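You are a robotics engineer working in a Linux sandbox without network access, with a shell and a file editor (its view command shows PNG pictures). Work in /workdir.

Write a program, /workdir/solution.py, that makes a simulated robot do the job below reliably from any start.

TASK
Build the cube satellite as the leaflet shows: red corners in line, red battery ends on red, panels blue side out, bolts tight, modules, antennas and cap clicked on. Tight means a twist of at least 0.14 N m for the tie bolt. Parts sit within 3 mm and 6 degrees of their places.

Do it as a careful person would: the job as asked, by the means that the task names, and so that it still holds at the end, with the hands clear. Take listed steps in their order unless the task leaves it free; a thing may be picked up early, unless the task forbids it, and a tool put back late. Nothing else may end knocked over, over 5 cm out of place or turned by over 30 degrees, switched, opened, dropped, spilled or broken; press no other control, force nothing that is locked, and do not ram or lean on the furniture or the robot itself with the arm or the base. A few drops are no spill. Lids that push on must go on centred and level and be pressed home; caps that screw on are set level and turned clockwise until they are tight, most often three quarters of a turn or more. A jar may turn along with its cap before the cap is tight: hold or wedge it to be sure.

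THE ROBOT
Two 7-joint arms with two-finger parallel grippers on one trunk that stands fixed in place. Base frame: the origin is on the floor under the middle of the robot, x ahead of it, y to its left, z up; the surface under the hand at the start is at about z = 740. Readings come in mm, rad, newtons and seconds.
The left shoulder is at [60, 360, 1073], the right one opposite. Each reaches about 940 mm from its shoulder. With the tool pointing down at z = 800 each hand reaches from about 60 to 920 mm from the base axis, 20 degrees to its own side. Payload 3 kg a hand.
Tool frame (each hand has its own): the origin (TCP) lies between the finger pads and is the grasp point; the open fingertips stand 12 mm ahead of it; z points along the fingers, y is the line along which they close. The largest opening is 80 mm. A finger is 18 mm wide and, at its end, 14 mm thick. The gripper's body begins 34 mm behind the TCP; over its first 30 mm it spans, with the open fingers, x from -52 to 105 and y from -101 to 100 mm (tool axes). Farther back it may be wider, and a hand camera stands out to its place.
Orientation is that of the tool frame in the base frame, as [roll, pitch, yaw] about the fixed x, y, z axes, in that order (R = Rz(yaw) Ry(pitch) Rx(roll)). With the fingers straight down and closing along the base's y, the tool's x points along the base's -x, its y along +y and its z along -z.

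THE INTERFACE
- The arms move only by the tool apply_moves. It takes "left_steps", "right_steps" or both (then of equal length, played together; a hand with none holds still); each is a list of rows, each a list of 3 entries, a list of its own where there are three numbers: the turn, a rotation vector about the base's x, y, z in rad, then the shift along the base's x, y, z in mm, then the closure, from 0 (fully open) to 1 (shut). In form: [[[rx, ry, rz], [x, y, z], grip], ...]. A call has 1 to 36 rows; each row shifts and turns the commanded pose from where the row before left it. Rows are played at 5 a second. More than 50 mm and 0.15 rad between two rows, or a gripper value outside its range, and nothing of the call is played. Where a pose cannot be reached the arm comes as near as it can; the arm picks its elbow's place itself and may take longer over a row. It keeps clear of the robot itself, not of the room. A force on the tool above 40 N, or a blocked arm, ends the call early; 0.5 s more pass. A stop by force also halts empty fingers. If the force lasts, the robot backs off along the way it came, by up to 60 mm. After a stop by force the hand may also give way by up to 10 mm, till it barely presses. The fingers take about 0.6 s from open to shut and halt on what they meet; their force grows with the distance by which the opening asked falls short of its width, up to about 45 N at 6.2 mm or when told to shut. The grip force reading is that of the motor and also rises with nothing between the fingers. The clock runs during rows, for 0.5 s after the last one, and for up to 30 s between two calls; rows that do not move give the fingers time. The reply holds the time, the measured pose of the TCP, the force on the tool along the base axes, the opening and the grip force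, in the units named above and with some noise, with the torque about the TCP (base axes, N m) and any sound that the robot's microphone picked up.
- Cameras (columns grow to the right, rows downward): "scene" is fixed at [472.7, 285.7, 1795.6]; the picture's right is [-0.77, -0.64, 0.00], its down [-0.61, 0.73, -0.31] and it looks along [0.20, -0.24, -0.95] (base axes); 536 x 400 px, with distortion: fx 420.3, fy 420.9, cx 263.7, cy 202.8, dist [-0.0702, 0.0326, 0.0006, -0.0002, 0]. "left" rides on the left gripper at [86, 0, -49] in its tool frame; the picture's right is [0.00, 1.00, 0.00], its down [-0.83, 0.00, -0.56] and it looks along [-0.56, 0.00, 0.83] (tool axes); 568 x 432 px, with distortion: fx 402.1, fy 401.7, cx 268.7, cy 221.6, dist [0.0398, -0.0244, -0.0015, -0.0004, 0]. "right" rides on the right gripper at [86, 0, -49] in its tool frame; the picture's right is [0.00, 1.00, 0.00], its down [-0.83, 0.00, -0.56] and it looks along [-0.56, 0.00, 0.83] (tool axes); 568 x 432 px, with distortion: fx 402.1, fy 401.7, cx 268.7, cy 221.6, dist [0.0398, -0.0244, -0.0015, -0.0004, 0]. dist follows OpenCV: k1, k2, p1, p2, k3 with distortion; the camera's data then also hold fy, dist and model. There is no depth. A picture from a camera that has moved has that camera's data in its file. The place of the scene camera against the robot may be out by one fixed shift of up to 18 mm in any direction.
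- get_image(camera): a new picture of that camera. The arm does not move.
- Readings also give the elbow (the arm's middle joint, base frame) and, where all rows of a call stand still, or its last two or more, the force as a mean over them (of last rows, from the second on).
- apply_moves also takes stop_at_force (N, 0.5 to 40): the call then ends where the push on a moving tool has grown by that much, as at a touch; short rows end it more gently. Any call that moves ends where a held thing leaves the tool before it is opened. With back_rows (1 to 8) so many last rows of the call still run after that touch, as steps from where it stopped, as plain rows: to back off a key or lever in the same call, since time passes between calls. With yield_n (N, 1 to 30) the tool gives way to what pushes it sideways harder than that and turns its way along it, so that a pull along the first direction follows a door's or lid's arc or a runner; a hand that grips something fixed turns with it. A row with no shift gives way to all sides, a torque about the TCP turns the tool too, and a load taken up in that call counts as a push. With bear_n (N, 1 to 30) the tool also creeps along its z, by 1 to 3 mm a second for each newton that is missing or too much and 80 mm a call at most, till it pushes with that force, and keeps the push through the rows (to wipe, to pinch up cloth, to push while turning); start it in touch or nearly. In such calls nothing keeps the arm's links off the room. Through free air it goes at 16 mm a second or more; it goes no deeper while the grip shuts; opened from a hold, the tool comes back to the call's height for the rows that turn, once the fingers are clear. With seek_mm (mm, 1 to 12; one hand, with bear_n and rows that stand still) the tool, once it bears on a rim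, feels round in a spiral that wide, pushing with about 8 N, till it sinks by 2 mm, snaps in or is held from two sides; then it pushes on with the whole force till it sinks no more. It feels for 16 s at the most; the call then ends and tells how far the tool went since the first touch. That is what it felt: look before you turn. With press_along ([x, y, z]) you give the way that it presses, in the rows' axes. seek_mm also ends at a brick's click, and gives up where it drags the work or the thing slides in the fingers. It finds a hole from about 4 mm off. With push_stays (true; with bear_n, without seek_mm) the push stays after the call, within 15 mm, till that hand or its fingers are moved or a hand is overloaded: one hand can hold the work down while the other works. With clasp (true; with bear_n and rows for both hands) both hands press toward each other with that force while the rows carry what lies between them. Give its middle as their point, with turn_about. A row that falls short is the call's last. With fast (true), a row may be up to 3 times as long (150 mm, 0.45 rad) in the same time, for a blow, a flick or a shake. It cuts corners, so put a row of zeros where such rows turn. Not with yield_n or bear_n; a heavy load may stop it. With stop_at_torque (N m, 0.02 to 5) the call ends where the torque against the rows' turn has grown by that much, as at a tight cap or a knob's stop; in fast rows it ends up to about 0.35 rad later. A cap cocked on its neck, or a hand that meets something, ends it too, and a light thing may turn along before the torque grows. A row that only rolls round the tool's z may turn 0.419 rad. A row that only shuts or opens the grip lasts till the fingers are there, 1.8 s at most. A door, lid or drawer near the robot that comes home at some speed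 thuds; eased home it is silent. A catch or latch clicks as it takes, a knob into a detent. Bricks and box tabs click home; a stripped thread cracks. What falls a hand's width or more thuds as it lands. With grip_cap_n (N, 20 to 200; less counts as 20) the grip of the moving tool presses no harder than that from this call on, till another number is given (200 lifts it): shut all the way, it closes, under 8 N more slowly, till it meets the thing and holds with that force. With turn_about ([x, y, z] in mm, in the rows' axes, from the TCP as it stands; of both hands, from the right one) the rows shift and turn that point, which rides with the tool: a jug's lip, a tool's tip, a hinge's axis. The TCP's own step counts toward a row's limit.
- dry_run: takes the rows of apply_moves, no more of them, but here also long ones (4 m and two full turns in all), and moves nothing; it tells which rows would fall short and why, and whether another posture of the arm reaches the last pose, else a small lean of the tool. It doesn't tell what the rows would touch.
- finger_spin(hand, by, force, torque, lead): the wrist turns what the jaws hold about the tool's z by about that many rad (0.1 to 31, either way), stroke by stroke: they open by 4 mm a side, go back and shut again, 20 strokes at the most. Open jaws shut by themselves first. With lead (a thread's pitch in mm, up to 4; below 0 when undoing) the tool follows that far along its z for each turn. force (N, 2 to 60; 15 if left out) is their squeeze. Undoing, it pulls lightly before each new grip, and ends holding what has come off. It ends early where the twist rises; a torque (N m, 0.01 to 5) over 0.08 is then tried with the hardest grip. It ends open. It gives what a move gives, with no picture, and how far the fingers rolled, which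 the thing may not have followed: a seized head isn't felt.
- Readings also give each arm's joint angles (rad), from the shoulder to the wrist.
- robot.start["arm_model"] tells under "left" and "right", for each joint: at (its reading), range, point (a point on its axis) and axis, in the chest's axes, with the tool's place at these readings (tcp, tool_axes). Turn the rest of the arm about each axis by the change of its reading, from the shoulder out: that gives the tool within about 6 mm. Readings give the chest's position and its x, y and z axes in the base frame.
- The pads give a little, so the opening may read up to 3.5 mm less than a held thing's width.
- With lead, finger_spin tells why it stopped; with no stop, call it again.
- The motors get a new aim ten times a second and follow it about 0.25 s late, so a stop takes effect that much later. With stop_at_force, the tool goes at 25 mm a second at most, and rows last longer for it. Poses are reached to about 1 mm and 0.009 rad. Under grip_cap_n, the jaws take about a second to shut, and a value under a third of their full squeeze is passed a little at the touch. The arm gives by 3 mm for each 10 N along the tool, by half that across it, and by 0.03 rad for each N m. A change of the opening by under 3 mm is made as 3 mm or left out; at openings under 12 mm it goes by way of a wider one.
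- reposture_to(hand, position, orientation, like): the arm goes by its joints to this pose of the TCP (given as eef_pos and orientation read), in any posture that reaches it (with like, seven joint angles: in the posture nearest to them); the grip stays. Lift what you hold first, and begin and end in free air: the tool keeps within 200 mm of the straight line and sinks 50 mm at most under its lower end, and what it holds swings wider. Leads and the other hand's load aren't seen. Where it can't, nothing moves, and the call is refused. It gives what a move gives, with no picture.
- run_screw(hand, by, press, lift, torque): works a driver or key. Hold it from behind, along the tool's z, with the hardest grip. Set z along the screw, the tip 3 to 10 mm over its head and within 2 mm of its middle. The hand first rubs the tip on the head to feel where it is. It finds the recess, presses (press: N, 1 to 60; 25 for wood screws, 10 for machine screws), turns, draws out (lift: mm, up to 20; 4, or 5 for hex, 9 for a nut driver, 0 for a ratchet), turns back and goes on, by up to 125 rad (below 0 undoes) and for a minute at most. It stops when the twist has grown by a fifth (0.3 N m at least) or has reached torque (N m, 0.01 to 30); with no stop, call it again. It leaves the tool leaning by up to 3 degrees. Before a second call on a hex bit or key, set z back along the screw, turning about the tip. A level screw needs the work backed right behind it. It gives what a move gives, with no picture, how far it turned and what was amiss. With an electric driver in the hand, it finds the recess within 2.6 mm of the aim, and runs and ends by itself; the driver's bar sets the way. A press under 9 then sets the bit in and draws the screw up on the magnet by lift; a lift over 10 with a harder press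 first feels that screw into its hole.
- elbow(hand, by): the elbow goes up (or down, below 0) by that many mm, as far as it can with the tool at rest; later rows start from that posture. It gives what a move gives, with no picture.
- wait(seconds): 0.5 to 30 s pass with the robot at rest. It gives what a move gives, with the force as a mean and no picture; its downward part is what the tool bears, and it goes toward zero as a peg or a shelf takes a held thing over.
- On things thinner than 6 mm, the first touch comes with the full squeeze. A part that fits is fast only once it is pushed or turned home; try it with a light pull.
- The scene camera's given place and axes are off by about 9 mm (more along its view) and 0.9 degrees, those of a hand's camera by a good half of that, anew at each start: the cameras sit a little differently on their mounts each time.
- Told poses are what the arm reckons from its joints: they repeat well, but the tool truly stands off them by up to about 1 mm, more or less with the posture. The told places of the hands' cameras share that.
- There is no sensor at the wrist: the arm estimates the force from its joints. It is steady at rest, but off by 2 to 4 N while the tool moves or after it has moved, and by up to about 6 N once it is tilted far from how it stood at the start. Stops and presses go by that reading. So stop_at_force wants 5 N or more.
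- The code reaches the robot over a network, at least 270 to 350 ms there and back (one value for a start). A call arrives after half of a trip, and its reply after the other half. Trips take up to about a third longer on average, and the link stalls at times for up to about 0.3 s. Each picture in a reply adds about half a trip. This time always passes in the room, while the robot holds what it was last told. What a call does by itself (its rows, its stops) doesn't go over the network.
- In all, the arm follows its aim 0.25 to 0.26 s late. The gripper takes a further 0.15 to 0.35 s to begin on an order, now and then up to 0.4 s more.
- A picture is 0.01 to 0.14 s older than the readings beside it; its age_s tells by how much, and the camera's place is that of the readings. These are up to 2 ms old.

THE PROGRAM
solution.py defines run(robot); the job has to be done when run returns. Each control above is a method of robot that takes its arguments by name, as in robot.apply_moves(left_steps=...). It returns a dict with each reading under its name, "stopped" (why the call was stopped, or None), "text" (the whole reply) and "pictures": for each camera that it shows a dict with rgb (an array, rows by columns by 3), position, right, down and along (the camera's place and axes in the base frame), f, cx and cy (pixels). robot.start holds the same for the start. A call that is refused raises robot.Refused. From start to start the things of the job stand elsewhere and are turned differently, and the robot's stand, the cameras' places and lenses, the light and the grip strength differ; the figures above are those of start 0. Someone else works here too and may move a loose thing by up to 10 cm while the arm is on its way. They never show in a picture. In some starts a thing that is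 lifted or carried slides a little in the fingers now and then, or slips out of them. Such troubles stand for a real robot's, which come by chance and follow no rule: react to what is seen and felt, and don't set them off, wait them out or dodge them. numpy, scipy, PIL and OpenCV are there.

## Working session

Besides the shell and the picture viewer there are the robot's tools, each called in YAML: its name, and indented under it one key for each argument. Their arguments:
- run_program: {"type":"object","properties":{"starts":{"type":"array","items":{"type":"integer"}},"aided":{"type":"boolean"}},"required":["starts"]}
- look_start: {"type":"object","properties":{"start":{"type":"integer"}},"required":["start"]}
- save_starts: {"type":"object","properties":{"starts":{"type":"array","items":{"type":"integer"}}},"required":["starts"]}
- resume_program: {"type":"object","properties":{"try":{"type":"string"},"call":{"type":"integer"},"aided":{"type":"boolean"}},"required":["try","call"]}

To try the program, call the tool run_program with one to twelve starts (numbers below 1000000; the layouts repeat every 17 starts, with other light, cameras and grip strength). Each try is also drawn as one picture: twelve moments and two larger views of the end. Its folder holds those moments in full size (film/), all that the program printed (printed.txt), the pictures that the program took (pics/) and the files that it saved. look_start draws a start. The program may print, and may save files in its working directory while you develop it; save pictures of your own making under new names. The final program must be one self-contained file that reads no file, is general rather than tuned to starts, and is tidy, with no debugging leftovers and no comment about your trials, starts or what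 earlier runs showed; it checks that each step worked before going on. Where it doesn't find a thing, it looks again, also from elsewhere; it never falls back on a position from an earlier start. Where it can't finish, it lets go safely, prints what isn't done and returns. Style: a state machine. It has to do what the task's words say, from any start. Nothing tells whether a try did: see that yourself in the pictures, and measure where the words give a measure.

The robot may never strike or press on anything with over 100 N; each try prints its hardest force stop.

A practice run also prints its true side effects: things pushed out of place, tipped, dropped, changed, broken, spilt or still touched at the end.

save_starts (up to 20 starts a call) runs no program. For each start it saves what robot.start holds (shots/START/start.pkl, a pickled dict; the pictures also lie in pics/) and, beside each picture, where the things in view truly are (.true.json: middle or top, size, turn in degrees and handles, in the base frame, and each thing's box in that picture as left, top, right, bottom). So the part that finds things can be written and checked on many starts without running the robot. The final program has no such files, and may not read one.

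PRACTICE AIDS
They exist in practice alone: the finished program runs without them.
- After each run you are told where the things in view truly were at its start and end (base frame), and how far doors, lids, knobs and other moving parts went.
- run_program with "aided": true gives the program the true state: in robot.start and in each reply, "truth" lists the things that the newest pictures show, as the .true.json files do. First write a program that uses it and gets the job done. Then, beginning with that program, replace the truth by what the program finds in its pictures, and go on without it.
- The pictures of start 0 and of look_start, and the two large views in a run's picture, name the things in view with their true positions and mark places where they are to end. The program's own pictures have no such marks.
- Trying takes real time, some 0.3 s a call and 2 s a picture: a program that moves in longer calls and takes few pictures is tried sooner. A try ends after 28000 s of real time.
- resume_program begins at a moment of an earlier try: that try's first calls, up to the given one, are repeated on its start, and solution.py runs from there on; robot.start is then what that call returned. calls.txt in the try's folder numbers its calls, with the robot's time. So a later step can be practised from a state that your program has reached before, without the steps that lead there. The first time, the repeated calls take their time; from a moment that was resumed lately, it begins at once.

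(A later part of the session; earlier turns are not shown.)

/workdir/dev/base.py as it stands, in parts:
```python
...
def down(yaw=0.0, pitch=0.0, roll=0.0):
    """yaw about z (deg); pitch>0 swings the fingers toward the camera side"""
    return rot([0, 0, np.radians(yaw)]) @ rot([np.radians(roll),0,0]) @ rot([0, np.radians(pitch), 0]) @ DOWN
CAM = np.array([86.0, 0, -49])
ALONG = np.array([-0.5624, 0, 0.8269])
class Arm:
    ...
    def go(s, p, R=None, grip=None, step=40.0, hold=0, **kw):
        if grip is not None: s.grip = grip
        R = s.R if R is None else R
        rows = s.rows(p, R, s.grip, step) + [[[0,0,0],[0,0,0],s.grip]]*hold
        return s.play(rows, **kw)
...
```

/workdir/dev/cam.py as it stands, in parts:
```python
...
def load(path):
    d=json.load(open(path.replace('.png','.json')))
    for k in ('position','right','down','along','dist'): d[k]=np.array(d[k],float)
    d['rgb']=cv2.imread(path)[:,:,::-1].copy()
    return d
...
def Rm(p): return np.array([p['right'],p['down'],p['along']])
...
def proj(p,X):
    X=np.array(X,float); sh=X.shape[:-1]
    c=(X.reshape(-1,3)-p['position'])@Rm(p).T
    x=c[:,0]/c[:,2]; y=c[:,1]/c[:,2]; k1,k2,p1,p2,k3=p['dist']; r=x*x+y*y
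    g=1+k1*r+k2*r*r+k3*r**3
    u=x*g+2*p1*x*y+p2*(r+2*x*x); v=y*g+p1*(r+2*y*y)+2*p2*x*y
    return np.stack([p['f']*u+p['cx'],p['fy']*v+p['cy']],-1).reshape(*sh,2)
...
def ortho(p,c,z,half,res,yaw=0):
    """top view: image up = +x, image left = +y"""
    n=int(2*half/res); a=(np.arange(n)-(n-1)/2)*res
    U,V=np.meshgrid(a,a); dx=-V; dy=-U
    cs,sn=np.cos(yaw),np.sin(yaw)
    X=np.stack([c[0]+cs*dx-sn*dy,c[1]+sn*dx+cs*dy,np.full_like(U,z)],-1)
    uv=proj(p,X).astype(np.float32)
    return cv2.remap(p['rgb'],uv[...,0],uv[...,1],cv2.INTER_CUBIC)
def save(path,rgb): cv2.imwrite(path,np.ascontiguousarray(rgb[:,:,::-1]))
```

run_program:
  starts: [0]

```text
start 0: the program ran to its end; ended at 262 s after 145 calls; force stops 0; side effects: none; picture: runs/006_start0/film.png
truly, at the start (base frame, mm): yellow battery deck middle [623.0, 272.0, 757.0], turned -95.0 degrees; green computer deck middle [648.0, 419.0, 757.0], turned -77.0 degrees; blue radio deck middle [795.0, 279.0, 757.0], turned -98.0 degrees; top plate middle [797.0, 415.0, 751.0], turned -91.0 degrees; battery cell middle [609.0, -70.0, 755.0], turned -90.0 degrees; battery cell middle [651.0, -70.0, 755.0], turned -90.0 degrees; solar panel middle [820.0, -124.0, 785.0], turned -90.0 degrees; solar panel middle [820.0, -216.0, 785.0], turned -90.0 degrees; solar panel middle [868.0, -124.0, 785.0], turned -90.0 degrees; solar panel middle [870.0, -216.0, 785.0], turned -90.0 degrees; orange plug in module middle [688.0, -165.0, 750.0], turned -87.0 degrees; purple plug in module middle [618.0, -215.0, 750.0], turned -113.0 degrees; tie bolt middle [730.0, -50.0, 800.0], turned -90.0 degrees; tie bolt middle [730.0, -94.0, 800.0], turned -90.0 degrees; tie bolt middle [730.0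, -138.0, 800.0], turned -90.0 degrees; tie bolt middle [730.0, -182.0, 800.0], turned -90.0 degrees
truly, at the end (base frame, mm): yellow battery deck middle [623.0, 272.0, 757.0], turned -95.0 degrees; green computer deck middle [648.0, 419.0, 757.0], turned -77.0 degrees; blue radio deck middle [795.0, 279.0, 757.0], turned -98.0 degrees; top plate middle [797.0, 415.0, 751.0], turned -91.0 degrees; solar panel middle [820.0, -124.0, 785.0], turned -90.0 degrees; solar panel middle [820.0, -216.0, 785.0], turned -90.0 degrees; solar panel middle [868.0, -124.0, 785.0], turned -90.0 degrees; solar panel middle [870.0, -216.0, 785.0], turned -90.0 degrees; orange plug in module middle [688.0, -165.0, 750.0], turned -87.0 degrees; tie bolt middle [730.0, -50.0, 800.0], turned -90.0 degrees; tie bolt middle [730.0, -94.0, 800.0], turned -90.0 degrees; tie bolt middle [730.0, -138.0, 800.0], turned -90.0 degrees; tie bolt middle [730.0, -182.0, 800.0], turned -90.0 degrees; whip antenna middle [730.0, -245.0, 783.0], turned -90.0 degrees; whip antenna middle [730.0, -285.0, 783.0], turned -90.0 degrees; lens cap middle [729.0, -369.0, 748.0], turned -80.0 degrees
```

```bash
cd /workdir; ls runs/006_start0; cat runs/006_start0/out.txt | tr -s ' ' | awk '{print NR-1, $0}' | cut -c1-130 | awk 'NR<12 || NR>30'
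```

```text
calls.txt
film
film.png
log.pkl
out.txt
pics
printed.txt
solution.py
0 jig err [0.16 0.4 0.09] [-0.001 0. -0.001] [0.284, 0.764, 0.082, 1.475, -0.072, 0.904, 0.386]
1 jig err [-0.48 0. -0.09] [-0.001 0. -0.002] [0.29, 0.564, 0.094, 1.662, -0.063, 0.92, 0.405]
2 jig err [0.06 0.1 0.23] [-0. 0.002 0.002] [0.267, 1.098, 0.105, 0.806, -0.009, 1.491, 0.33]
3 jig err [-0. -0.3 -0.03] [ 0.002 -0.004 -0.001] [0.361, 0.613, 0.009, 1.808, -0.166, 0.529, 0.504]
4 jig err [-0.15 0.85 0.19] [-0. -0. 0.001] [0.422, 0.799, -0.075, 1.412, 0.066, 0.932, 1.117]
5 jig err [ 0.4 -0.44 -0.01] [-0.002 0.004 -0.002] [0.515, 0.873, -0.209, 1.297, 0.195, 0.993, 1.84]
6 jig err [ 0.15 0.25 -0.61] [0.003 0. 0.002] [0.18, 0.777, 0.187, 1.47, -0.169, 0.913, -0.365]
7 jig err [-0.3 0.24 -0.21] [ 0. 0.002 -0.003] [0.072, 0.836, 0.323, 1.391, -0.291, 0.962, -1.112]
8 jig err [ 0.35 -0.45 0.49] [0.005 0. 0.007] [0.012, 0.923, 0.442, 1.274, -0.414, 1.035, -1.838]
9 jig err [-0.26 0.1 -0.01] [0.002 0.002 0.002] [-0.028, 0.997, 0.559, 1.196, -0.527, 1.091, -2.578]
10 jig err [ 0.1 -1.02 0.08] [-0.002 -0.001 -0.005] [0.333, 0.984, 0.173, 1.075, -0.48, 1.279, -0.951]
30 top err [-0.21 0.69 -0.94] [-0.002 0.001 -0.002] [-0.565, 1.091, 0.773, 1.206, -0.752, 1.127, -2.553]
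31 0.25 59.8 0.0
32 0.5 40.1 0.0
33 0.75 20.1 0.0
34 1.0 0.0 34.7
35 0.0 79.9 0.1
36 cell err [0.55 0.6 0.71] [-0.001 -0. 0. ] [0.356, 0.393, 0.154, 2.021, -0.087, 0.735, 0.562]
37 cell err [ 0.01 -0.4 -0.28] [ 0.002 0.002 -0.004] [0.504, 0.185, 0.051, 2.379, -0.398, 0.382, 0.915]
38 cell err [-0.47 0.76 -0.09] [ 0. -0.004 0.002] [0.559, 0.501, -0.021, 1.838, 0.01, 0.801, 1.752]
39 cell err [ 0.28 -0.3 -0.17] [-0.002 0.001 0.002] [0.284, 0.515, 0.202, 1.78, -0.026, 1.012, 0.483]
40 cell err [-0.87 -0.21 -0.49] [ 0.004 -0.002 0.001] [0.045, 0.449, 0.387, 1.972, -0.237, 0.761, -0.827]
41 mod err [-0.45 -0.3 -0.49] [ 0.009 -0. -0.001] [0.12, 0.344, 0.178, 2.103, -0.08, 0.698, 0.349]
42 mod err [0.31 0.1 0.22] [-0.003 -0.002 0.007] [0.213, 0.124, 0.103, 2.484, -0.328, 0.298, 0.611]
43 mod err [-0.17 -0.04 0.61] [ 0.003 0.007 -0.002] [0.326, 0.44, 0.019, 1.936, -0.005, 0.771, 1.571]
44 mod err [-0.42 0.1 -0.47] [ 0.004 0. -0.004] [0.079, 0.471, 0.213, 1.852, -0.054, 0.995, 0.314]
45 mod err [-0.07 -0.41 0.41] [ 0.004 -0.004 0.003] [-0.201, 0.435, 0.428, 2.005, -0.253, 0.749, -1.021]
46 ant err [ 0.3 0.6 -0.62] [-0.004 0. -0.002] [-0.075, 0.398, 0.201, 1.939, -0.11, 0.815, 0.188]
47 ant err [-0.45 0.2 -0.15] [ 0.007 -0. -0.002] [-0.075, 0.141, 0.194, 2.395, -0.145, 0.353, 0.248]
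48 ant err [ 0.07 0.19 -0.12] [-0. 0.006 0.005] [0.115, 0.51, 0.079, 1.747, -0.049, 0.892, 1.431]
49 ant err [ 0.08 -0.4 0.09] [ 0.006 -0.006 0.001] [-0.113, 0.555, 0.258, 1.639, -0.122, 1.133, 0.178]
50 ant err [-0.62 0.07 -0.22] [-0.003 -0.001 -0.004] [-0.367, 0.545, 0.445, 1.758, -0.293, 0.904, -1.189]
51 bolt err [-0.72 -0.1 0.02] [0.002 0.002 0.004] [0.061, 0.579, 0.363, 1.611, -0.23, 0.997, 0.492]
52 bolt err [0.7 0.2 0.34] [-0.006 -0. -0.003] [0.112, 0.419, 0.29, 1.95, -0.401, 0.578, 0.679]
53 bolt err [-0.64 -0.48 -0.08] [-0.002 -0.001 0. ] [0.281, 0.635, 0.134, 1.478, -0.094, 1.035, 1.66]
54 bolt err [0.47 0.4 0.29] [ 0.002 0.003 -0.002] [0.086, 0.763, 0.368, 1.269, -0.19, 1.318, 0.443]
55 bolt err [ 0.1 -0.22 -0.58] [ 0.005 -0.002 0.003] [-0.159, 0.679, 0.6, 1.539, -0.417, 1.051, -0.853]
56 panel err [-0.07 0.1 -0.42] [-0.004 0.004 0.006] [0.045, 0.916, 0.347, 1.066, -0.297, 1.208, 0.367]
57 panel err [ 0.74 -0.2 0.68] [ 0.005 0.002 -0.006] [0.005, 0.663, 0.309, 1.611, -0.4, 0.668, 0.522]
58 panel err [-0.6 0.75 -0.52] [-0.002 0.001 0.005] [0.25, 1.218, 0.129, 0.48, -0.124, 1.449, 1.525]
59 panel err [-1.33 31.7 -4.55] [-0.102 -0.14 -1.079] [0.241, 1.215, 0.134, 0.482, -0.12, 1.464, 1.384]
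60 panel err [ 0.55 0.75 -0.42] [-0.006 0.005 -0.002] [0.056, 1.068, 0.316, 0.778, -0.29, 1.332, -1.11]
61 jig err [ 0.66 0.01 -0.69] [0.007 0.004 0.005] [0.435, 0.984, 0.309, 0.965, -0.265, 1.227, 0.171]
62 jig err [-0.02 0.67 0.15] [-0.006 -0. -0.005] [0.367, 0.693, 0.286, 1.611, -0.346, 0.623, 0.304]
63 jig err [ 0.33 -0.2 0.15] [ 0.001 -0.002 0.004] [0.614, 0.754, 0.106, 1.454, -0.349, 0.759, 0.915]
64 jig err [ 0.07 -0.02 -0.25] [0. 0. 0.004] [0.127, 0.782, 0.487, 1.527, -0.298, 0.691, -0.391]
65 jig err [-0.58 -0.33 0.81] [ 0.001 0.001 -0.001] [0.449, 0.621, 0.148, 1.852, -0.393, 0.255, 0.389]
```

```bash
cd /workdir/dev; cat > ba1.py <<'EOF'
from cam import *
from scipy.spatial.transform import Rotation as Rot
from scipy.optimize import least_squares
from scipy.ndimage import map_coordinates
LOG=pickle.load(open('../runs/006_start0/log.pkl','rb'))
def hole(p,X,rad=2.6,reach=14):
    g=p['rgb'].astype(np.float32).max(2)
    uv=proj(p,np.array(X,float)); 
    if not(15<uv[0]<553 and 15<uv[1]<417): return None
    d=np.linalg.norm(X-p['position']); r=rad*400/d
    a=cv2.GaussianBlur(g,(0,0),r*0.45); b=cv2.dilate(cv2.erode(g,np.ones((1,1))),np.ones((1,1)))
    cl=cv2.morphologyEx(a,cv2.MORPH_CLOSE,cv2.getStructuringElement(cv2.MORPH_ELLIPSE,(int(r*3)|1,)*2))
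    s=(cl-a)/(cl+20)
    u,v=int(uv[0]),int(uv[1]); w=s[v-reach:v+reach+1,u-reach:u+reach+1]
    j,i=np.unravel_index(w.argmax(),w.shape)
    if w.max()<0.3: return None
    c=np.array([u-reach+i,v-reach+j],float)
    th=np.linspace(0,2*np.pi,32,endpoint=False); dirs=np.c_[np.cos(th),np.sin(th)]
    g1=cv2.GaussianBlur(g,(0,0),0.6)
    for it in range(3):
        t=np.arange(0.3*r,1.5*r,0.1)
        pts=c+dirs[:,None]*t[None,:,None]
        pr=map_coordinates(g1,[pts[...,1],pts[...,0]],order=3)
        e=c+dirs*t[np.gradient(pr,axis=1).argmax(1)][:,None]
        (cx,cy),ax,an=cv2.fitEllipse(e.astype(np.float32)); c=np.array([cx,cy])
    return c,max(ax)/2/400*((X-p['position'])@p['along'])
def corr(p,x):
    q=dict(p); R=Rm(p); q['position']=p['position']+x[:3]@R; R2=Rot.from_rotvec(x[3:6]).as_matrix().T@R
    q['right'],q['down'],q['along']=R2; return q
if __name__=='__main__':
  for hand in('left','right'):
    M=[(l['R'].T@(l['pic']['position']-l['p']),Rot.from_matrix(l['R'].T@Rm(l['pic']).T).as_rotvec()) for l in LOG if l['hand']==hand]
    print(hand,np.mean([m[0] for m in M],0),np.std([m[0] for m in M],0),np.mean([m[1] for m in M],0),np.std([m[1] for m in M],0))
  S=np.array([[1,1],[1,-1],[-1,-1],[-1,1]])*44.
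  for hand in('left','right'):
    objs={'jig':(756,114,756,0)}
    if hand=='left': objs.update(yellow=(623,272,768,-5),green=(648,419,768,13),blue=(795,279,768,-8),top=(797,415,746,-1))
    pts={}
    for k,(x,y,z,a) in objs.items():
        R=Rot.from_euler('z',a,degrees=True).as_matrix()
        for i,s in enumerate(S): pts[k,i]=np.array([x,y,z])+R@np.r_[s,0]
    keys=list(pts); x=np.zeros(6); X=np.array([pts[k] for k in keys])
    for it in range(3):
        obs=[]
        for n,l in enumerate(LOG):
            if l['hand']!=hand: continue
            for j,k in enumerate(keys):
                if k[0]==l['tag']:
                    h=hole(corr(l['pic'],x),X[j],reach=14 if it==0 else 5)
                    if h: obs.append((n,j,h[0],h[1]))
        def f(v): return np.concatenate([proj(corr(LOG[n]['pic'],v[:6]),v[6:].reshape(-1,3)[j])-uv for n,j,uv,_ in obs]+[v[:3]*0.02,v[3:6]*10])
        s=least_squares(f,np.r_[x,X.ravel()],loss='soft_l1',f_scale=0.5,x_scale='jac'); x=s.x[:6]; X=s.x[6:].reshape(-1,3)
    r=s.fun[:-6].reshape(-1,2); print(hand,x.round(4),len(obs),np.median(np.linalg.norm(r,axis=1)))
    for k in objs:
        Y=X[[j for j,kk in enumerate(keys) if kk[0]==k]]; print(k,Y.mean(0).round(2),np.linalg.norm(Y-np.roll(Y,1,0),axis=1).round(2),Y[:,2].round(2),'yaw',np.degrees(np.arctan2(*(Y[0]+Y[1]-Y[2]-Y[3])[1::-1])).round(2),'rad',np.median([o[3] for o in obs if keys[o[1]][0]==k]).round(2))
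    for n in sorted({o[0] for o in obs if LOG[o[0]]['tag']=='jig'}): print(n,np.array([r[i] for i,o in enumerate(obs) if o[0]==n]).round(1).tolist())
    np.save(f'he_{hand}.npy',x)
EOF
python3 ba1.py
```

```text
left [ 85.88970574   0.23630884 -49.0393459 ] [0.49723703 0.42253989 0.16811895] [-0.46827647 -0.46739276  1.51901862] [0.00084685 0.00061012 0.00056496]
right [ 86.60897303  -0.83749897 -48.5725827 ] [0.78889044 0.64853198 0.25492821] [-0.46791815 -0.46791887  1.5191363 ] [0.00086857 0.00064963 0.00063668]
left [ 1.39870e+00  3.40430e+00 -1.86961e+01  8.90000e-03  6.40000e-03
 -1.21000e-02] 87 0.32493300653807544
jig [894.73  79.52 672.98] [359.65 780.94 732.45 444.81] [ 477.92 1008.01  751.1   454.88] yaw -38.07 rad 3.64
yellow [623.58 272.09 768.97] [89.81 89.92 89.78 90.04] [768.98 769.   768.87 769.03] yaw -4.12 rad 3.06
green [648.76 419.13 768.77] [89.92 89.95 89.98 90.  ] [768.77 768.74 768.74 768.81] yaw 13.59 rad 3.05
blue [795.83 279.68 768.97] [89.78 89.99 89.76 90.  ] [769.   768.99 768.9  769.01] yaw -7.68 rad 3.07
top [797.64 415.53 746.24] [89.94 90.   89.93 90.09] [746.28 746.38 746.16 746.13] yaw -0.75 rad 2.88
1 [[0.4, 0.5]]
3 [[-3.9, 0.1]]
5 [[0.4, 0.0], [0.6, -1.1]]
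7 [[0.1, 0.0]]
10 [[-0.1, -1.2], [0.3, -0.0]]
right [ 1.42406e+01 -7.10000e+00  6.13900e+00  4.20000e-03  2.87000e-02
  2.80000e-03] 6 0.07957701053284841
jig [836.44 112.85 722.53] [288.48 363.84 347.21  62.83] [637.55 756.23 746.28 750.05] yaw -4.2 rad 3.57
61 [[0.1, 0.1]]
62 [[0.0, 0.0], [-0.1, -0.3]]
64 [[0.0, -0.0]]
65 [[-0.0, 0.0], [-0.0, 0.1]]
```

```bash
cd /workdir/dev; python3 - <<'EOF'
from ba1 import *
for hand in('left','right'):
    Ls=[l for l in LOG if l['hand']==hand]
    A=np.vstack([np.c_[l['R'],np.eye(3)] for l in Ls]); y=np.concatenate([l['pic']['position']-l['p'] for l in Ls])
    s=np.linalg.lstsq(A,y,rcond=None)[0]; print(s.round(2),(A@s-y).std())
    for l in Ls[:14]: print((l['pic']['position']-l['p']-l['R']@[86,0,-49]).round(2), end='')
    print()
p=LOG[0]['pic']
o=[ortho(LOG[i]['pic'],(756,114),756,90,0.4) for i in (0,7,9)]
save('../pics/a.png',np.hstack(o))
EOF
```

```text
[ 8.600e+01 -1.000e-02 -4.916e+01  4.100e-01  5.100e-01 -1.000e-01] 0.18041485974649443
[0.5  0.62 0.2 ][ 0.5   0.83 -0.3 ][ 0.83  0.29 -0.04][0.01 0.23 0.09][0.55 0.07 0.1 ][0.51 0.5  0.33][0.11 0.42 0.03][0.38 0.4  0.2 ][0.37 0.82 0.14][0.1  0.51 0.17][0.47 0.59 0.27][0.6  0.51 0.46][0.34 0.49 0.  ][0.53 0.07 0.24]
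[ 8.600e+01 -6.000e-02 -4.908e+01 -7.400e-01 -1.160e+00 -5.800e-01] 0.19051137074921143
[-0.9  -1.19 -0.6 ][-0.99 -0.96 -0.54][-0.83 -1.04 -0.51][-0.51 -0.96 -0.5 ][-0.67 -1.31 -0.16][-0.7  -1.53 -0.3 ][-0.69 -0.95 -0.26][-0.78 -1.23 -0.73][-0.74 -1.4  -0.42][-0.73 -0.85 -0.47][-0.7  -1.61 -0.5 ][-0.44 -1.27 -0.45][-0.96 -1.26 -0.47][-0.87 -1.1  -0.37]
```

View /workdir/pics/a.png

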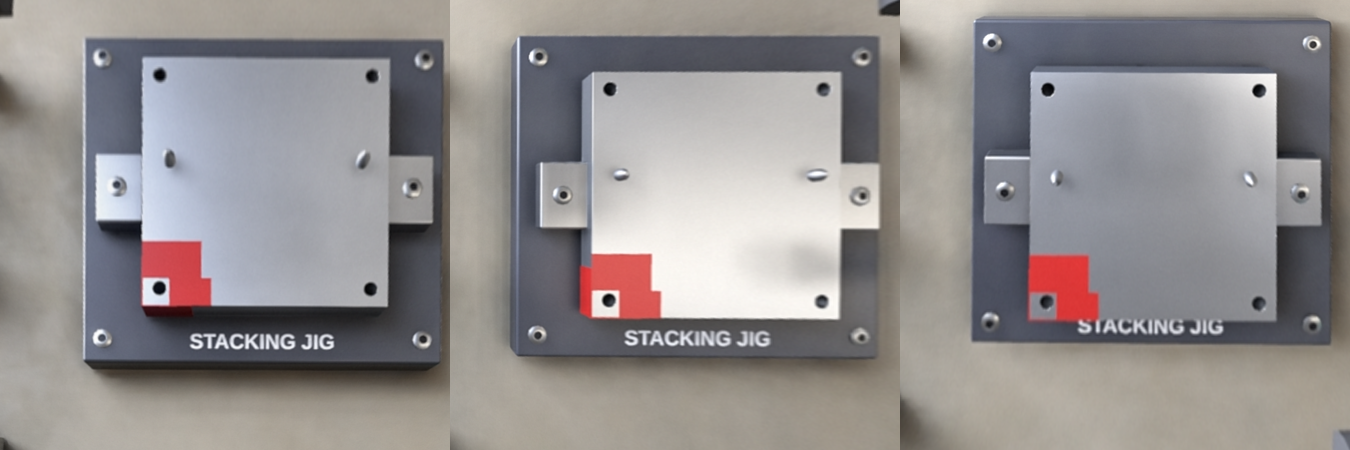

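```bash
cd /workdir/dev; sed -i "s/'jig':(756,114,756,0)/'jig':(760,100,760,0)/; s/S=np.array(\[\[1,1\],\[1,-1\],\[-1,-1\],\[-1,1\]\])\*44./S=np.array([[1,1],[1,-1],[-1,-1],[-1,1]])*43./" ba1.py; python3 ba1.py | tail -n +3
```

```text
left [ 2.91200e+00  2.94340e+00 -1.00434e+01  7.60000e-03 -1.90000e-03
 -1.60000e-03] 121 0.33946777137875583
jig [768.65 100.24 760.53] [93.98 86.1  86.03 87.78] [762.45 762.54 762.48 754.66] yaw -0.54 rad 2.8
yellow [623.59 272.11 768.24] [85.98 86.09 86.   86.21] [768.29 768.23 768.1  768.31] yaw -4.86 rad 3.0
green [648.73 419.17 768.04] [86.09 86.09 86.16 86.13] [768.09 768.01 767.96 768.09] yaw 12.84 rad 2.99
blue [795.82 279.67 768.2 ] [85.98 86.15 85.99 86.17] [768.23 768.2  768.13 768.25] yaw -8.43 rad 3.01
top [797.64 415.55 746.28] [86.1  86.13 86.11 86.21] [746.35 746.4  746.17 746.19] yaw -1.51 rad 2.83
0 [[-0.1, -0.1], [-0.0, -0.1], [-0.2, -0.1], [-2.7, -1.3]]
1 [[-0.0, 0.1], [-0.1, 0.2], [-0.3, 0.1], [-4.7, -2.5]]
2 [[0.4, -0.2], [0.3, -0.2], [0.2, -0.4], [0.8, 0.7]]
3 [[-0.1, 0.1], [-0.3, 0.2], [0.1, 0.4], [-4.2, 0.9]]
4 [[0.3, 0.1], [0.1, 0.1], [0.3, 0.0], [0.1, 0.4]]
5 [[0.6, 0.0], [0.6, -0.0], [0.6, -0.1]]
6 [[0.3, -0.2], [-0.0, -0.0], [0.4, -0.0], [2.2, -0.3]]
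7 [[-0.2, 0.3], [-0.1, 0.2], [-0.0, 0.2]]
8 [[0.3, 0.2], [0.1, 0.1], [0.2, 0.2], [-7.9, -0.9]]
9 [[0.0, -0.5], [0.0, -0.4], [0.1, -0.4], [0.9, 1.0]]
10 [[0.2, -0.0], [0.2, -0.1], [0.4, -0.2]]
right [ 6.21490e+00 -5.55820e+00  1.36251e+01 -3.26000e-02 -2.61000e-02
  8.70000e-03] 18 0.5683819918007462
jig [767.85  97.57 756.38] [84.8  80.79 80.78 81.24] [758.79 759.18 757.02 750.53] yaw -1.06 rad 2.25
61 [[-0.2, 0.0], [-0.0, -0.1], [0.2, 0.4], [2.5, -9.1]]
62 [[0.3, -0.7], [0.1, -0.0], [-0.1, 0.0], [-3.4, 1.3]]
63 [[0.0, 0.6], [0.2, -0.3], [0.3, 0.3], [0.3, -11.0]]
64 [[0.0, 0.4], [1.1, -0.4], [-0.1, 6.0]]
65 [[-0.5, 0.0], [-0.8, -0.1], [-5.4, -0.1]]
```

```bash
cd /workdir/dev; cat > vis0.py <<'EOF'
import numpy as np, cv2
from scipy.spatial.transform import Rotation as Rot
from scipy.optimize import least_squares
from cam import *
def rot(v): return Rot.from_rotvec(v).as_matrix()
def frame(p=(0,0,0),R=np.eye(3)):
    T=np.eye(4); T[:3,:3]=R; T[:3,3]=p; return T
def flat(x,y,z,deg): return frame((x,y,z),rot([0,0,np.radians(deg)]))
def line(a,b,step=2.0,trim=0.8):
    a,b=np.array(a,float),np.array(b,float); L=np.linalg.norm(b-a); t=(b-a)/L
    return a,b
def measure(p,P,T,reach):
    uv=proj(p,P); t=proj(p,P+T*0.5)-uv; t/=np.linalg.norm(t,axis=1)[:,None]+1e-9; n=np.c_[-t[:,1],t[:,0]]
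    s=np.arange(-reach-1,reach+1.01,0.5)
    if 'f32' not in p: p['f32']=cv2.GaussianBlur(p['rgb'].astype(np.float32),(0,0),0.5)
    pr=0
    for k in(-1,0,1):
        g=(uv[:,None]+n[:,None]*s[None,:,None]+k*t[:,None]).astype(np.float32)
        pr=pr+cv2.remap(p['f32'],g[...,0],g[...,1],cv2.INTER_CUBIC)/3
    m=np.linalg.norm(pr[:,2:]-pr[:,:-2],axis=2); s=s[1:-1]
    pk=np.zeros_like(m); pk[:,1:-1]=m[:,1:-1]*((m[:,1:-1]>=m[:,2:])&(m[:,1:-1]>=m[:,:-2]))
    j=np.clip((np.sqrt(pk)*np.exp(-0.5*(s/reach)**2)).argmax(1),1,len(s)-2); i=np.arange(len(P))
    a,b,c=m[i,j-1],m[i,j],m[i,j+1]
    d=s[j]+0.25*np.clip((a-c)/(a-2*b+c-1e-6),-2,2)
    ok=(pk[i,j]>8)&(uv>4).all(1)&(uv[:,0]<563)&(uv[:,1]<427)&~((uv[:,1]>325)&((uv[:,0]<125)|(uv[:,0]>400)))
    return uv+n*d[:,None],n,ok
def seg(a,b,n=12):
    a,b=np.array(a,float),np.array(b,float); f=((np.arange(n)+.5)/n*0.9+0.05)[:,None]
    return a+(b-a)*f,np.tile((b-a)/np.linalg.norm(b-a),(n,1))
def rect(cx,cy,z,sx,sy,n=12):
    c=[(cx-sx/2,cy-sy/2,z),(cx+sx/2,cy-sy/2,z),(cx+sx/2,cy+sy/2,z),(cx-sx/2,cy+sy/2,z)]
    return [seg(c[i],c[i-1],n) for i in range(4)]
def ring(cx,cy,z,r,n=16):
    a=np.arange(n)*2*np.pi/n
    return [(np.c_[cx+r*np.cos(a),cy+r*np.sin(a),np.full(n,z)],np.c_[-np.sin(a),np.cos(a),np.zeros(n)])]
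def cat(l,T=np.eye(4)):
    P=np.vstack([x[0] for x in l]); D=np.vstack([x[1] for x in l])
    return P@T[:3,:3].T+T[:3,3],D@T[:3,:3].T
def fit(build,v0,reaches=(4,2.5,1.5,1.5),prior=None):
    """build(dict)-> list of (pic,P,T)"""
    names=list(v0); v=np.array([v0[k] for k in names],float)
    for reach in reaches:
        ms=[measure(p,P,T,reach) for p,P,T in build(dict(zip(names,v)))]
        def f(v):
            d=dict(zip(names,v))
            return np.concatenate([(((proj(p,P)-m[0])*m[1]).sum(1))[m[2]] for (p,P,T),m in zip(build(d),ms)]+[np.array([(d[k]-v0[k])*1e-2 for k in names])])
        s=least_squares(f,v,loss='cauchy',f_scale=0.5,x_scale='jac',max_nfev=10); v=s.x
    print('n',len(s.fun),'med',np.median(abs(s.fun)).round(3))
    return dict(zip(names,v))
def corr(p,x):
    if 'f32' not in p: p['f32']=cv2.GaussianBlur(p['rgb'].astype(np.float32),(0,0),0.5)
    x=np.array(x); q=dict(p); R=Rm(p); q['position']=p['position']+x[:3]@R; R2=Rot.from_rotvec(x[3:6]).as_matrix().T@R
    q['right'],q['down'],q['along']=R2; return q
def show(d): print({k:round(float(v),4 if abs(v)<0.05 else 2) for k,v in d.items()})
def overlay(p,P,z=4,pad=15):
    uv=proj(p,P); lo=np.clip(uv.min(0)-pad,0,None).astype(int); hi=np.minimum(uv.max(0)+pad,[568,432]).astype(int)
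    im=cv2.resize(p['rgb'][lo[1]:hi[1],lo[0]:hi[0]],None,fx=z,fy=z,interpolation=cv2.INTER_CUBIC)
    for q in (uv-lo+.5)*z-.5: cv2.circle(im,(int(round(q[0])),int(round(q[1]))),1,(255,0,255),-1)
    return im[::-1,::-1]
def tile(ims,cols):
    h=max(i.shape[0] for i in ims); w=max(i.shape[1] for i in ims)
    ims=[np.pad(i,((0,h-i.shape[0]),(0,w-i.shape[1]),(0,0))) for i in ims]
    while len(ims)%cols: ims.append(np.zeros_like(ims[0]))
    return np.vstack([np.hstack(ims[i:i+cols]) for i in range(0,len(ims),cols)])
EOF
cat > g1.py <<'EOF'
from vis0 import *
LOG=pickle.load(open('../runs/006_start0/log.pkl','rb'))
C=[(1,1),(1,-1),(-1,-1),(-1,1)]
def plate(w,h,r): return rect(0,0,0,w,w,20)+sum([ring(a*h,b*h,0,r) for a,b in C],[])
for hand,he in (('left',[2.9,2.9,-10,.0076,-.0019,-.0016]),):
    def build(d):
        out=[]; x=[d[f'h{i}'] for i in range(6)]
        for l in LOG:
            if l['hand']!=hand: continue
            k=l['tag']
            if k in('jig','top'): m=plate(d[k+'w'],d['h'],d[k+'r'])
            elif k in('yellow','green','blue'): m=sum([ring(a*d['h'],b*d['h'],0,d['r']) for a,b in C],[])
            else: continue
            out.append((corr(l['pic'],x),*cat(m,flat(*[d[k+c] for c in 'xyza']))))
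        return out
    v={f'h{i}':he[i] for i in range(6)}; v.update(h=43,r=3,jigw=100,topw=100,jigr=2.8,topr=2.8)
    for k,p in dict(jig=(770.5,100.3,762.5,0),yellow=(623.6,272.1,768.2,-4.9),green=(648.7,419.2,768,12.8),blue=(795.8,279.7,768.2,-8.4),top=(797.6,415.5,746.3,-1.5)).items(): v.update({k+c:x for c,x in zip('xyza',p)})
    d=fit(build,v); show(d); np.save('he_left.npy',[d[f'h{i}'] for i in range(6)])
hand='right'
def build(d):
    x=[d[f'h{i}'] for i in range(6)]
    return [(corr(l['pic'],x),*cat(plate(100,43,2.8),flat(*[d[c] for c in 'xyza']))) for l in LOG if l['hand']=='right' and l['tag']=='jig']
v={f'h{i}':0 for i in range(6)}; v.update(x=769,y=98.5,z=762,a=0)
d=fit(build,v,(12,10,8,5,3,2,1.5)); show(d); np.save('he_right.npy',[d[f'h{i}'] for i in range(6)])
EOF
python3 g1.py
```

```text
n 3266 med 0.214
{'h0': 2.6, 'h1': 2.76, 'h2': -9.14, 'h3': 0.0076, 'h4': -0.0001, 'h5': -0.0049, 'h': 42.89, 'r': 2.82, 'jigw': 100.02, 'topw': 99.95, 'jigr': 2.58, 'topr': 2.64, 'jigx': 770.55, 'jigy': 100.1, 'jigz': 762.17, 'jiga': 0.0056, 'yellowx': 623.6, 'yellowy': 272.11, 'yellowz': 767.94, 'yellowa': -4.67, 'greenx': 648.74, 'greeny': 419.17, 'greenz': 767.75, 'greena': 13.02, 'bluex': 795.81, 'bluey': 279.65, 'bluez': 767.88, 'bluea': -8.2, 'topx': 797.63, 'topy': 415.55, 'topz': 746.05, 'topa': -1.3}
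n 708 med 0.179
{'h0': 2.59, 'h1': 4.49, 'h2': -4.38, 'h3': -0.0024, 'h4': -0.0024, 'h5': 0.004, 'x': 769.33, 'y': 98.96, 'z': 760.87, 'a': 0.1}
```

```bash
cd /workdir/dev; cat > g0.py <<'EOF'
from vis0 import *
LOG=pickle.load(open('../runs/006_start0/log.pkl','rb'))
HE={h:np.load(f'he_{h}.npy') for h in('left','right')}
V=[corr(l['pic'],HE[l['hand']]) for l in LOG]
POSE=dict(jig=(770.55,100.1,762.17,0),yellow=(623.6,272.11,740,-4.67),green=(648.74,419.17,739.8,13.02),blue=(795.81,279.65,739.9,-8.2),top=(797.63,415.55,740,-1.3))
def grid(p,pose,z,half=56,res=0.16,step=10):
    o=ortho(p,pose[:2],pose[2]+z,half,res,np.radians(pose[3])).copy(); n=o.shape[0]
    for a in range(-half//step*step+step,half,step):
        k=int(round((n-1)/2-a/res))
        for b in range(-half//step*step+step,half,step):
            j=int(round((n-1)/2-b/res)); cv2.drawMarker(o,(k,j),(255,0,255),cv2.MARKER_CROSS,5,1)
        cv2.putText(o,str(a),(k-8,10),0,0.4,(255,0,255),1); cv2.putText(o,str(a),(0,k+4),0,0.4,(255,0,255),1)
    return o
EOF
python3 -c "
from g0 import *
print([(i,l['tag']) for i,l in enumerate(LOG)][11:31:5])
save('../pics/a.png',tile([grid(V[11],POSE['yellow'],2),grid(V[14],POSE['yellow'],2),grid(V[15],POSE['yellow'],28),grid(V[16],POSE['green'],28)],2))
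"
```

```text
[(11, 'yellow'), (16, 'green'), (21, 'blue'), (26, 'top')]
```

View /workdir/pics/a.png

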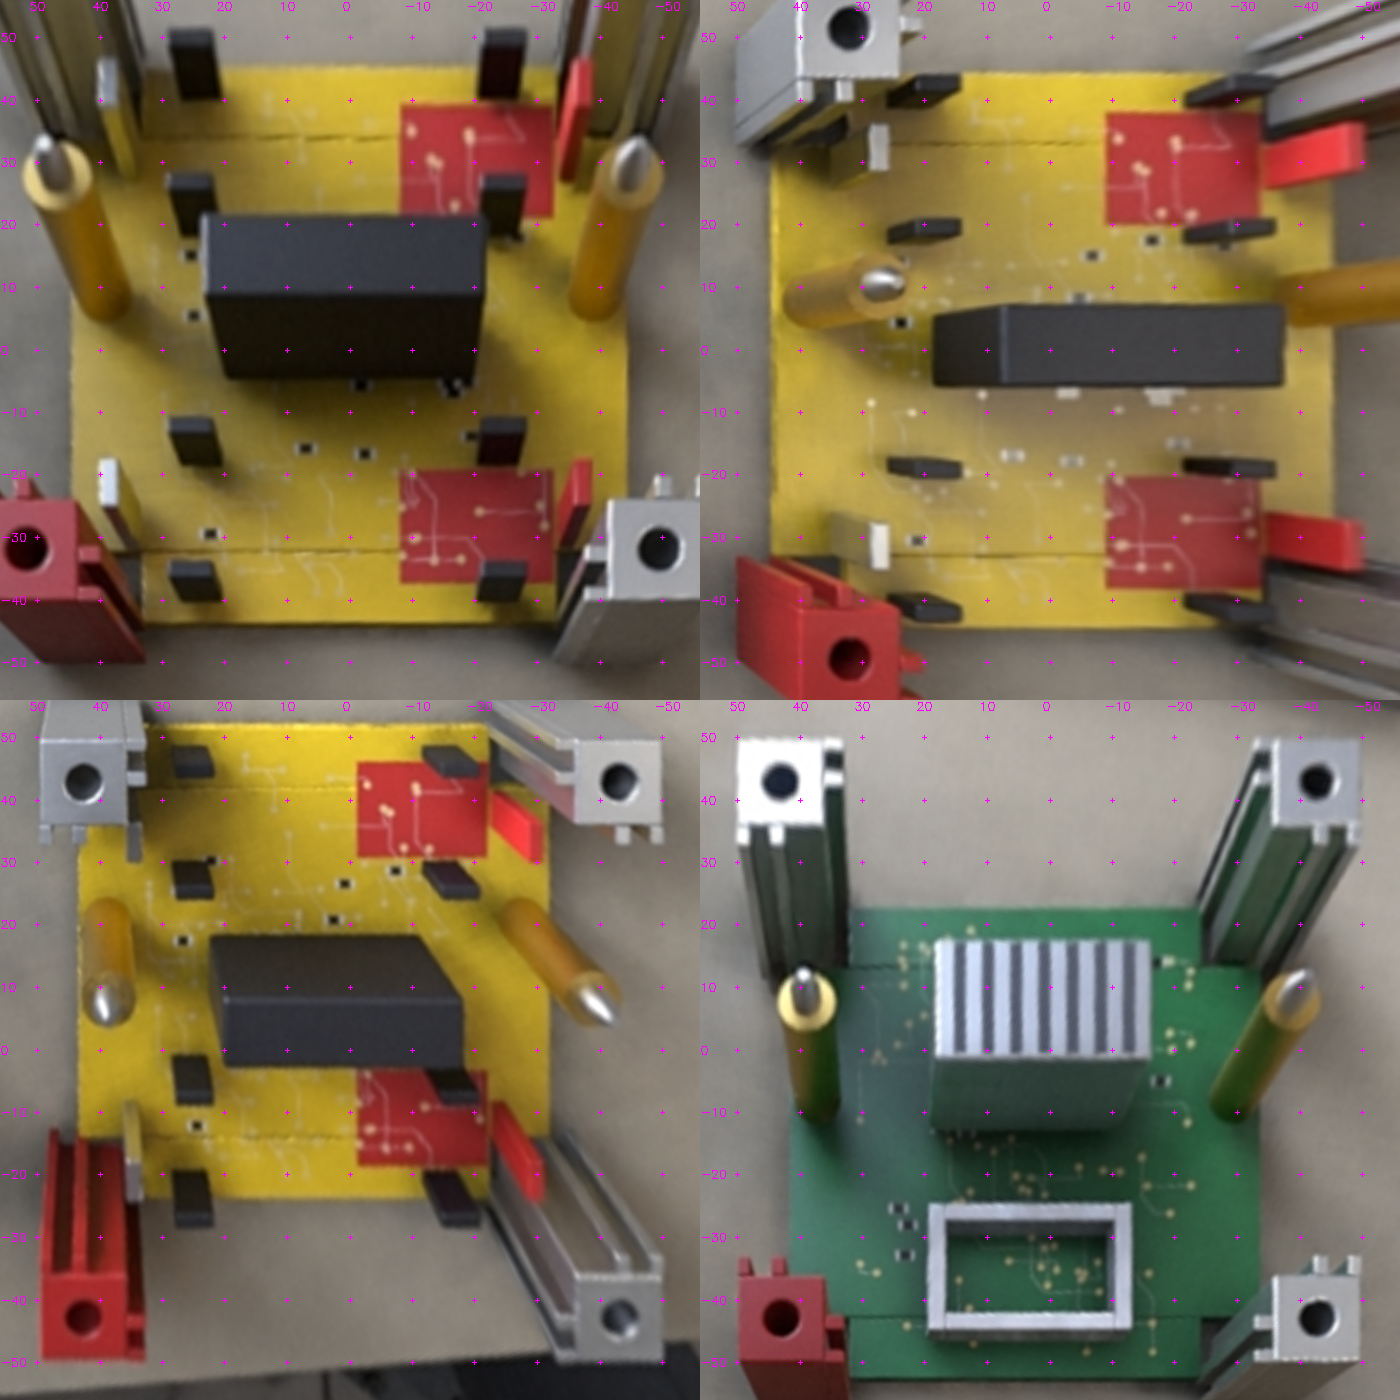

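```bash
cd /workdir/dev; cat > g2.py <<'EOF'
from g0 import *
def run(k,m,v,reaches=(5,3,2,1.5),ims=None):
    idx=[i for i,l in enumerate(LOG) if l['tag']==k]
    T=flat(*POSE[k]) if k in POSE else np.eye(4)
    d=fit(lambda d:[(V[i],*cat(m(d),T)) for i in idx],v,reaches); print(k,end=' '); show(d)
    return d
if __name__=='__main__':
  run('yellow',lambda d:rect(d['x'],d['y'],d['z'],d['sx'],d['sy']),dict(x=0,y=0,z=22,sx=11,sy=39))
  for k in('green','blue'):
    run(k,lambda d:rect(d['x'],d['y'],d['z'],d['sx'],d['sy']),dict(x=14,y=0,z=20,sx=18,sy=34))
    run(k,lambda d:rect(d['x'],d['y'],d['z'],d['sx'],d['sy'])+rect(d['x'],d['y'],d['z'],d['ix'],d['iy']),dict(x=-24,y=0,z=8,sx=23,sy=37,ix=17,iy=31))
    run(k,lambda d:ring(d['x'],d['y'],d['z'],d['r'])+ring(d['x'],-d['y'],d['z'],d['r']),dict(x=8,y=39,z=28,r=4.5),(3,2,1.5))
    run(k,lambda d:[seg((a*d['x'],-30,d['z']),(a*d['x'],30,d['z'])) for a in(1,-1)]+[seg((-30,a*d['y'],d['z']),(0,a*d['y'],d['z'])) for a in(1,-1)],dict(x=44.5,y=44.5,z=2))
  run('top',lambda d:ring(d['x'],d['y'],0+6,d['r'])+ring(d['x'],-d['y'],6,d['r']),dict(x=8,y=39,r=2.3),(3,2,1.5))
  run('top',lambda d:ring(d['x'],d['y'],d['z'],d['r'],40),dict(x=0,y=0,z=22,r=11))
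  run('mod',lambda d:cat2(rect(0,0,0,d['sx'],d['sy'])+rect(0,0,0,d['ix'],d['iy']),flat(d['x'],d['y'],d['z'],d['a'])),dict(x=617,y=-216,z=760,a=-23,sx=16,sy=30,ix=10,iy=21)) if 0 else None
  ims=[grid(V[26],POSE['top'],6),grid(V[29],POSE['top'],6),grid(V[3],POSE['jig'],0,half=80,res=.2286),grid(V[7],POSE['jig'],0,half=80,res=.2286)]
  save('../pics/a.png',tile(ims,2))
EOF
python3 g2.py
```

```text
n 245 med 0.247
yellow {'x': 0.14, 'y': 0.13, 'z': 23.78, 'sx': 11.14, 'sy': 39.93}
n 245 med 0.254
green {'x': 12.06, 'y': 1.42, 'z': 22.84, 'sx': 19.87, 'sy': 33.06}
n 487 med 0.183
green {'x': -24.48, 'y': -0.0117, 'z': 9.07, 'sx': 19.73, 'sy': 36.74, 'ix': 19.72, 'iy': 30.63}
n 154 med 0.234
green {'x': 7.83, 'y': 38.87, 'z': 27.81, 'r': 4.53}
n 206 med 0.25
green {'x': 44.79, 'y': 44.48, 'z': 2.13}
n 245 med 0.292
blue {'x': 12.0, 'y': 0.08, 'z': 22.93, 'sx': 19.61, 'sy': 35.88}
n 466 med 0.327
blue {'x': -25.84, 'y': -0.0057, 'z': 9.13, 'sx': 22.74, 'sy': 36.81, 'ix': 16.51, 'iy': 30.61}
n 157 med 0.31
blue {'x': 7.93, 'y': 38.86, 'z': 27.93, 'r': 4.5}
n 224 med 0.394
blue {'x': 44.02, 'y': 44.26, 'z': 3.04}
n 163 med 0.144
top {'x': 8.02, 'y': 38.94, 'r': 2.43}
n 187 med 0.219
top {'x': -0.08, 'y': -0.16, 'z': 22.15, 'r': 10.79}
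```

View /workdir/pics/a.png

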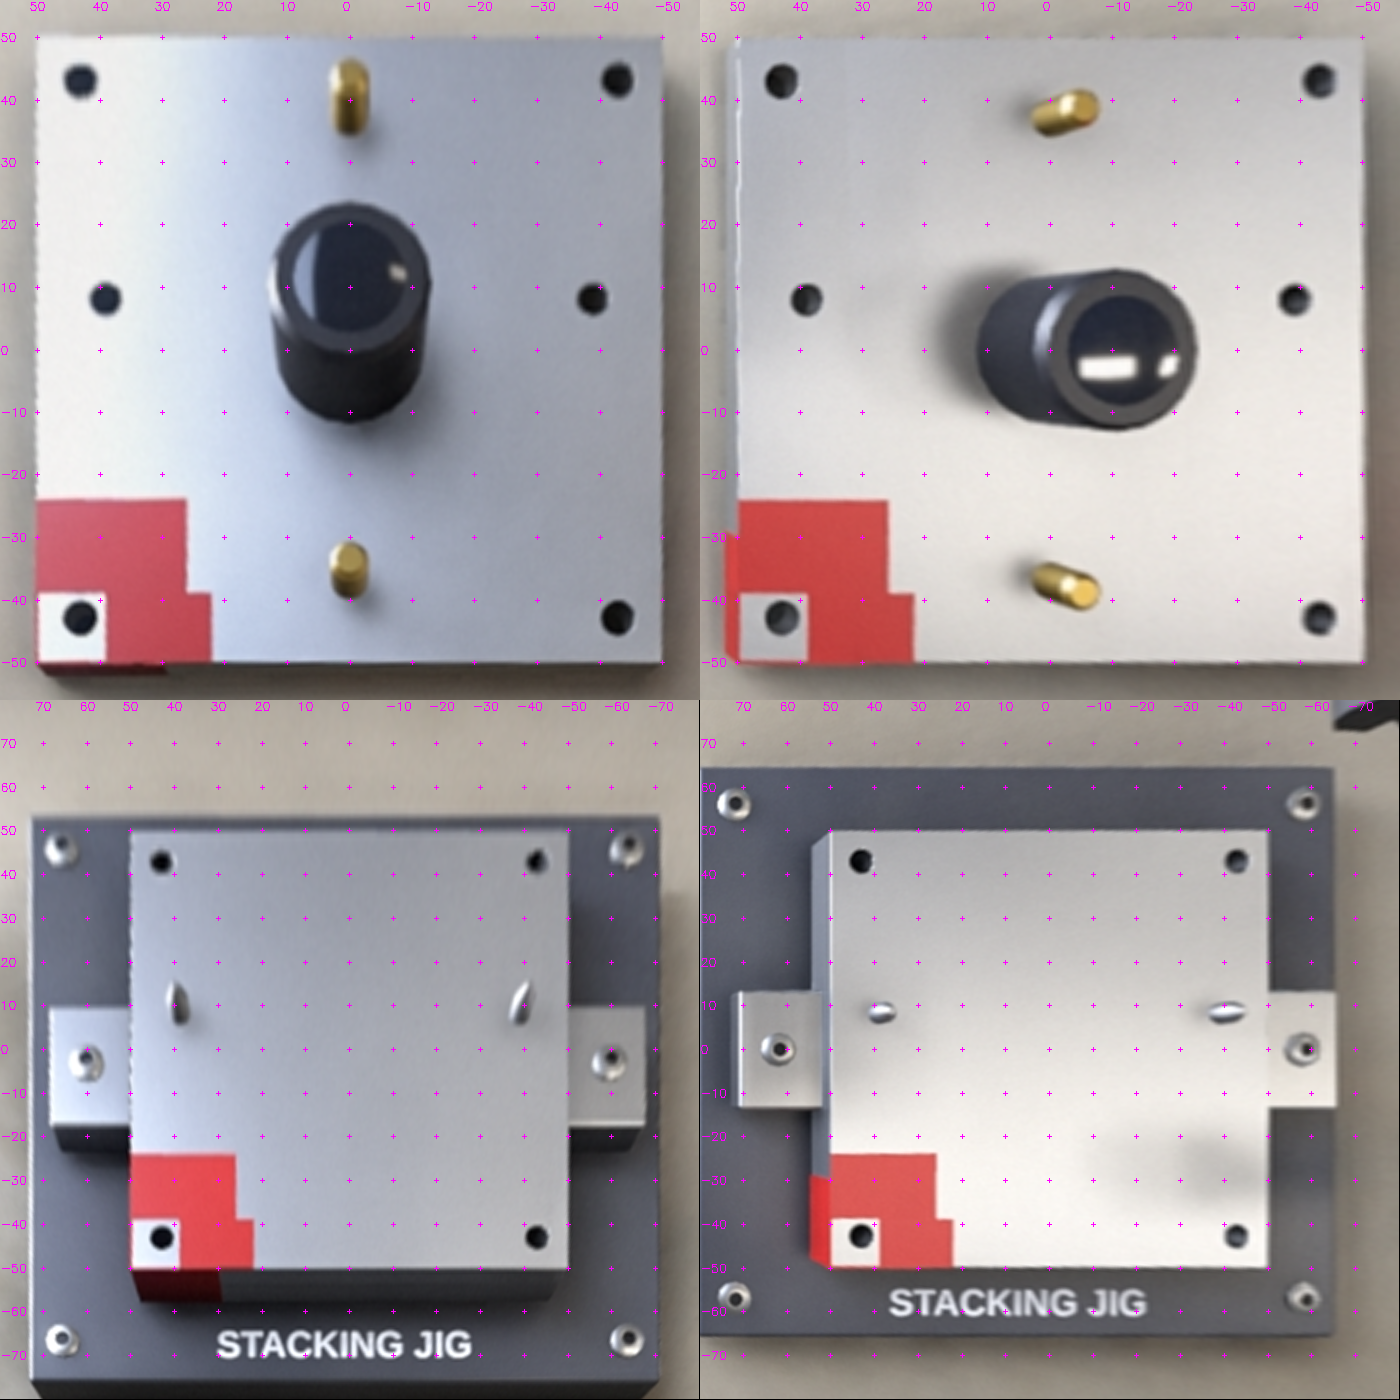

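```bash
cd /workdir; cat > dev/log.py <<'EOF'
LOG=[]
OUT=open('out.txt','w')
def P(*a): print(*a,file=OUT,flush=True)
def snap(robot, A, tag, B=None):
    r = robot.get_image(camera=A.name)
    LOG.append(dict(tag=tag, hand=A.name, pic=r['pictures'][A.name], p=A.p.copy(), R=A.R.copy(), q=A.r[A.name+'_joint angles'], gap=A.r[A.name+'_finger_gap'], other=None if B is None else (B.p.copy(),B.R.copy(),B.r[B.name+'_finger_gap'])))
    pickle.dump(LOG,open('log.pkl','wb'))
def view(robot, A, t, d, R, tag, B=None):
    p = np.array(t, float) - R @ (CAM + ALONG * d)
    A.go(p, R, hold=3)
    P(tag, 'err', np.round(A.p-p,2), np.round(Rot.from_matrix(A.R@R.T).as_rotvec(),3), A.r[A.name+'_joint angles'])
    snap(robot, A, tag, B)
def S(A,tag):
    r=A.r; n=A.name
    P(tag,n[0],'t',r['time'],'p',r[n+'_eef_pos'],'o',r[n+'_orientation'],'F',r[n+'_contact_force'],'T',r[n+'_ft_torque'],'gap',r[n+'_finger_gap'],'gf',r[n+'_gripper_force'],'stop',r['stopped'],[l for l in r['text'].split('\n') if not l.startswith(('left_','right_','time','chest')) and 'joints allow' not in l])
EOF
cat > dev/e4.py <<'EOF'
def run(robot):
    L, R = Arm(robot, 'left'), Arm(robot, 'right')
    H=np.array([560,60,980.])
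    R.go([560,-250,980],down(90,-50))
    for yaw in (90,0,-90):
        L.go(H,down(yaw),grip=0.5,hold=3)
        view(robot,R,H+[0,0,50],330,down(90,-56),'far',L)
        view(robot,R,H+[0,0,5],175,down(90,-56),'near',L)
        R.go([560,-200,980])
    L.go(H,down(-45),grip=0.0,hold=3)
    view(robot,R,H+[0,0,0],175,down(90,-56),'near',L)
    R.go([560,-200,980])
    L.go(H,down(-90),grip=1.0,hold=5)
    view(robot,R,H+[0,0,0],150,down(90,-56),'near',L)
EOF
cat dev/base.py dev/log.py dev/e4.py > solution.py
```

```text
(no output)
```

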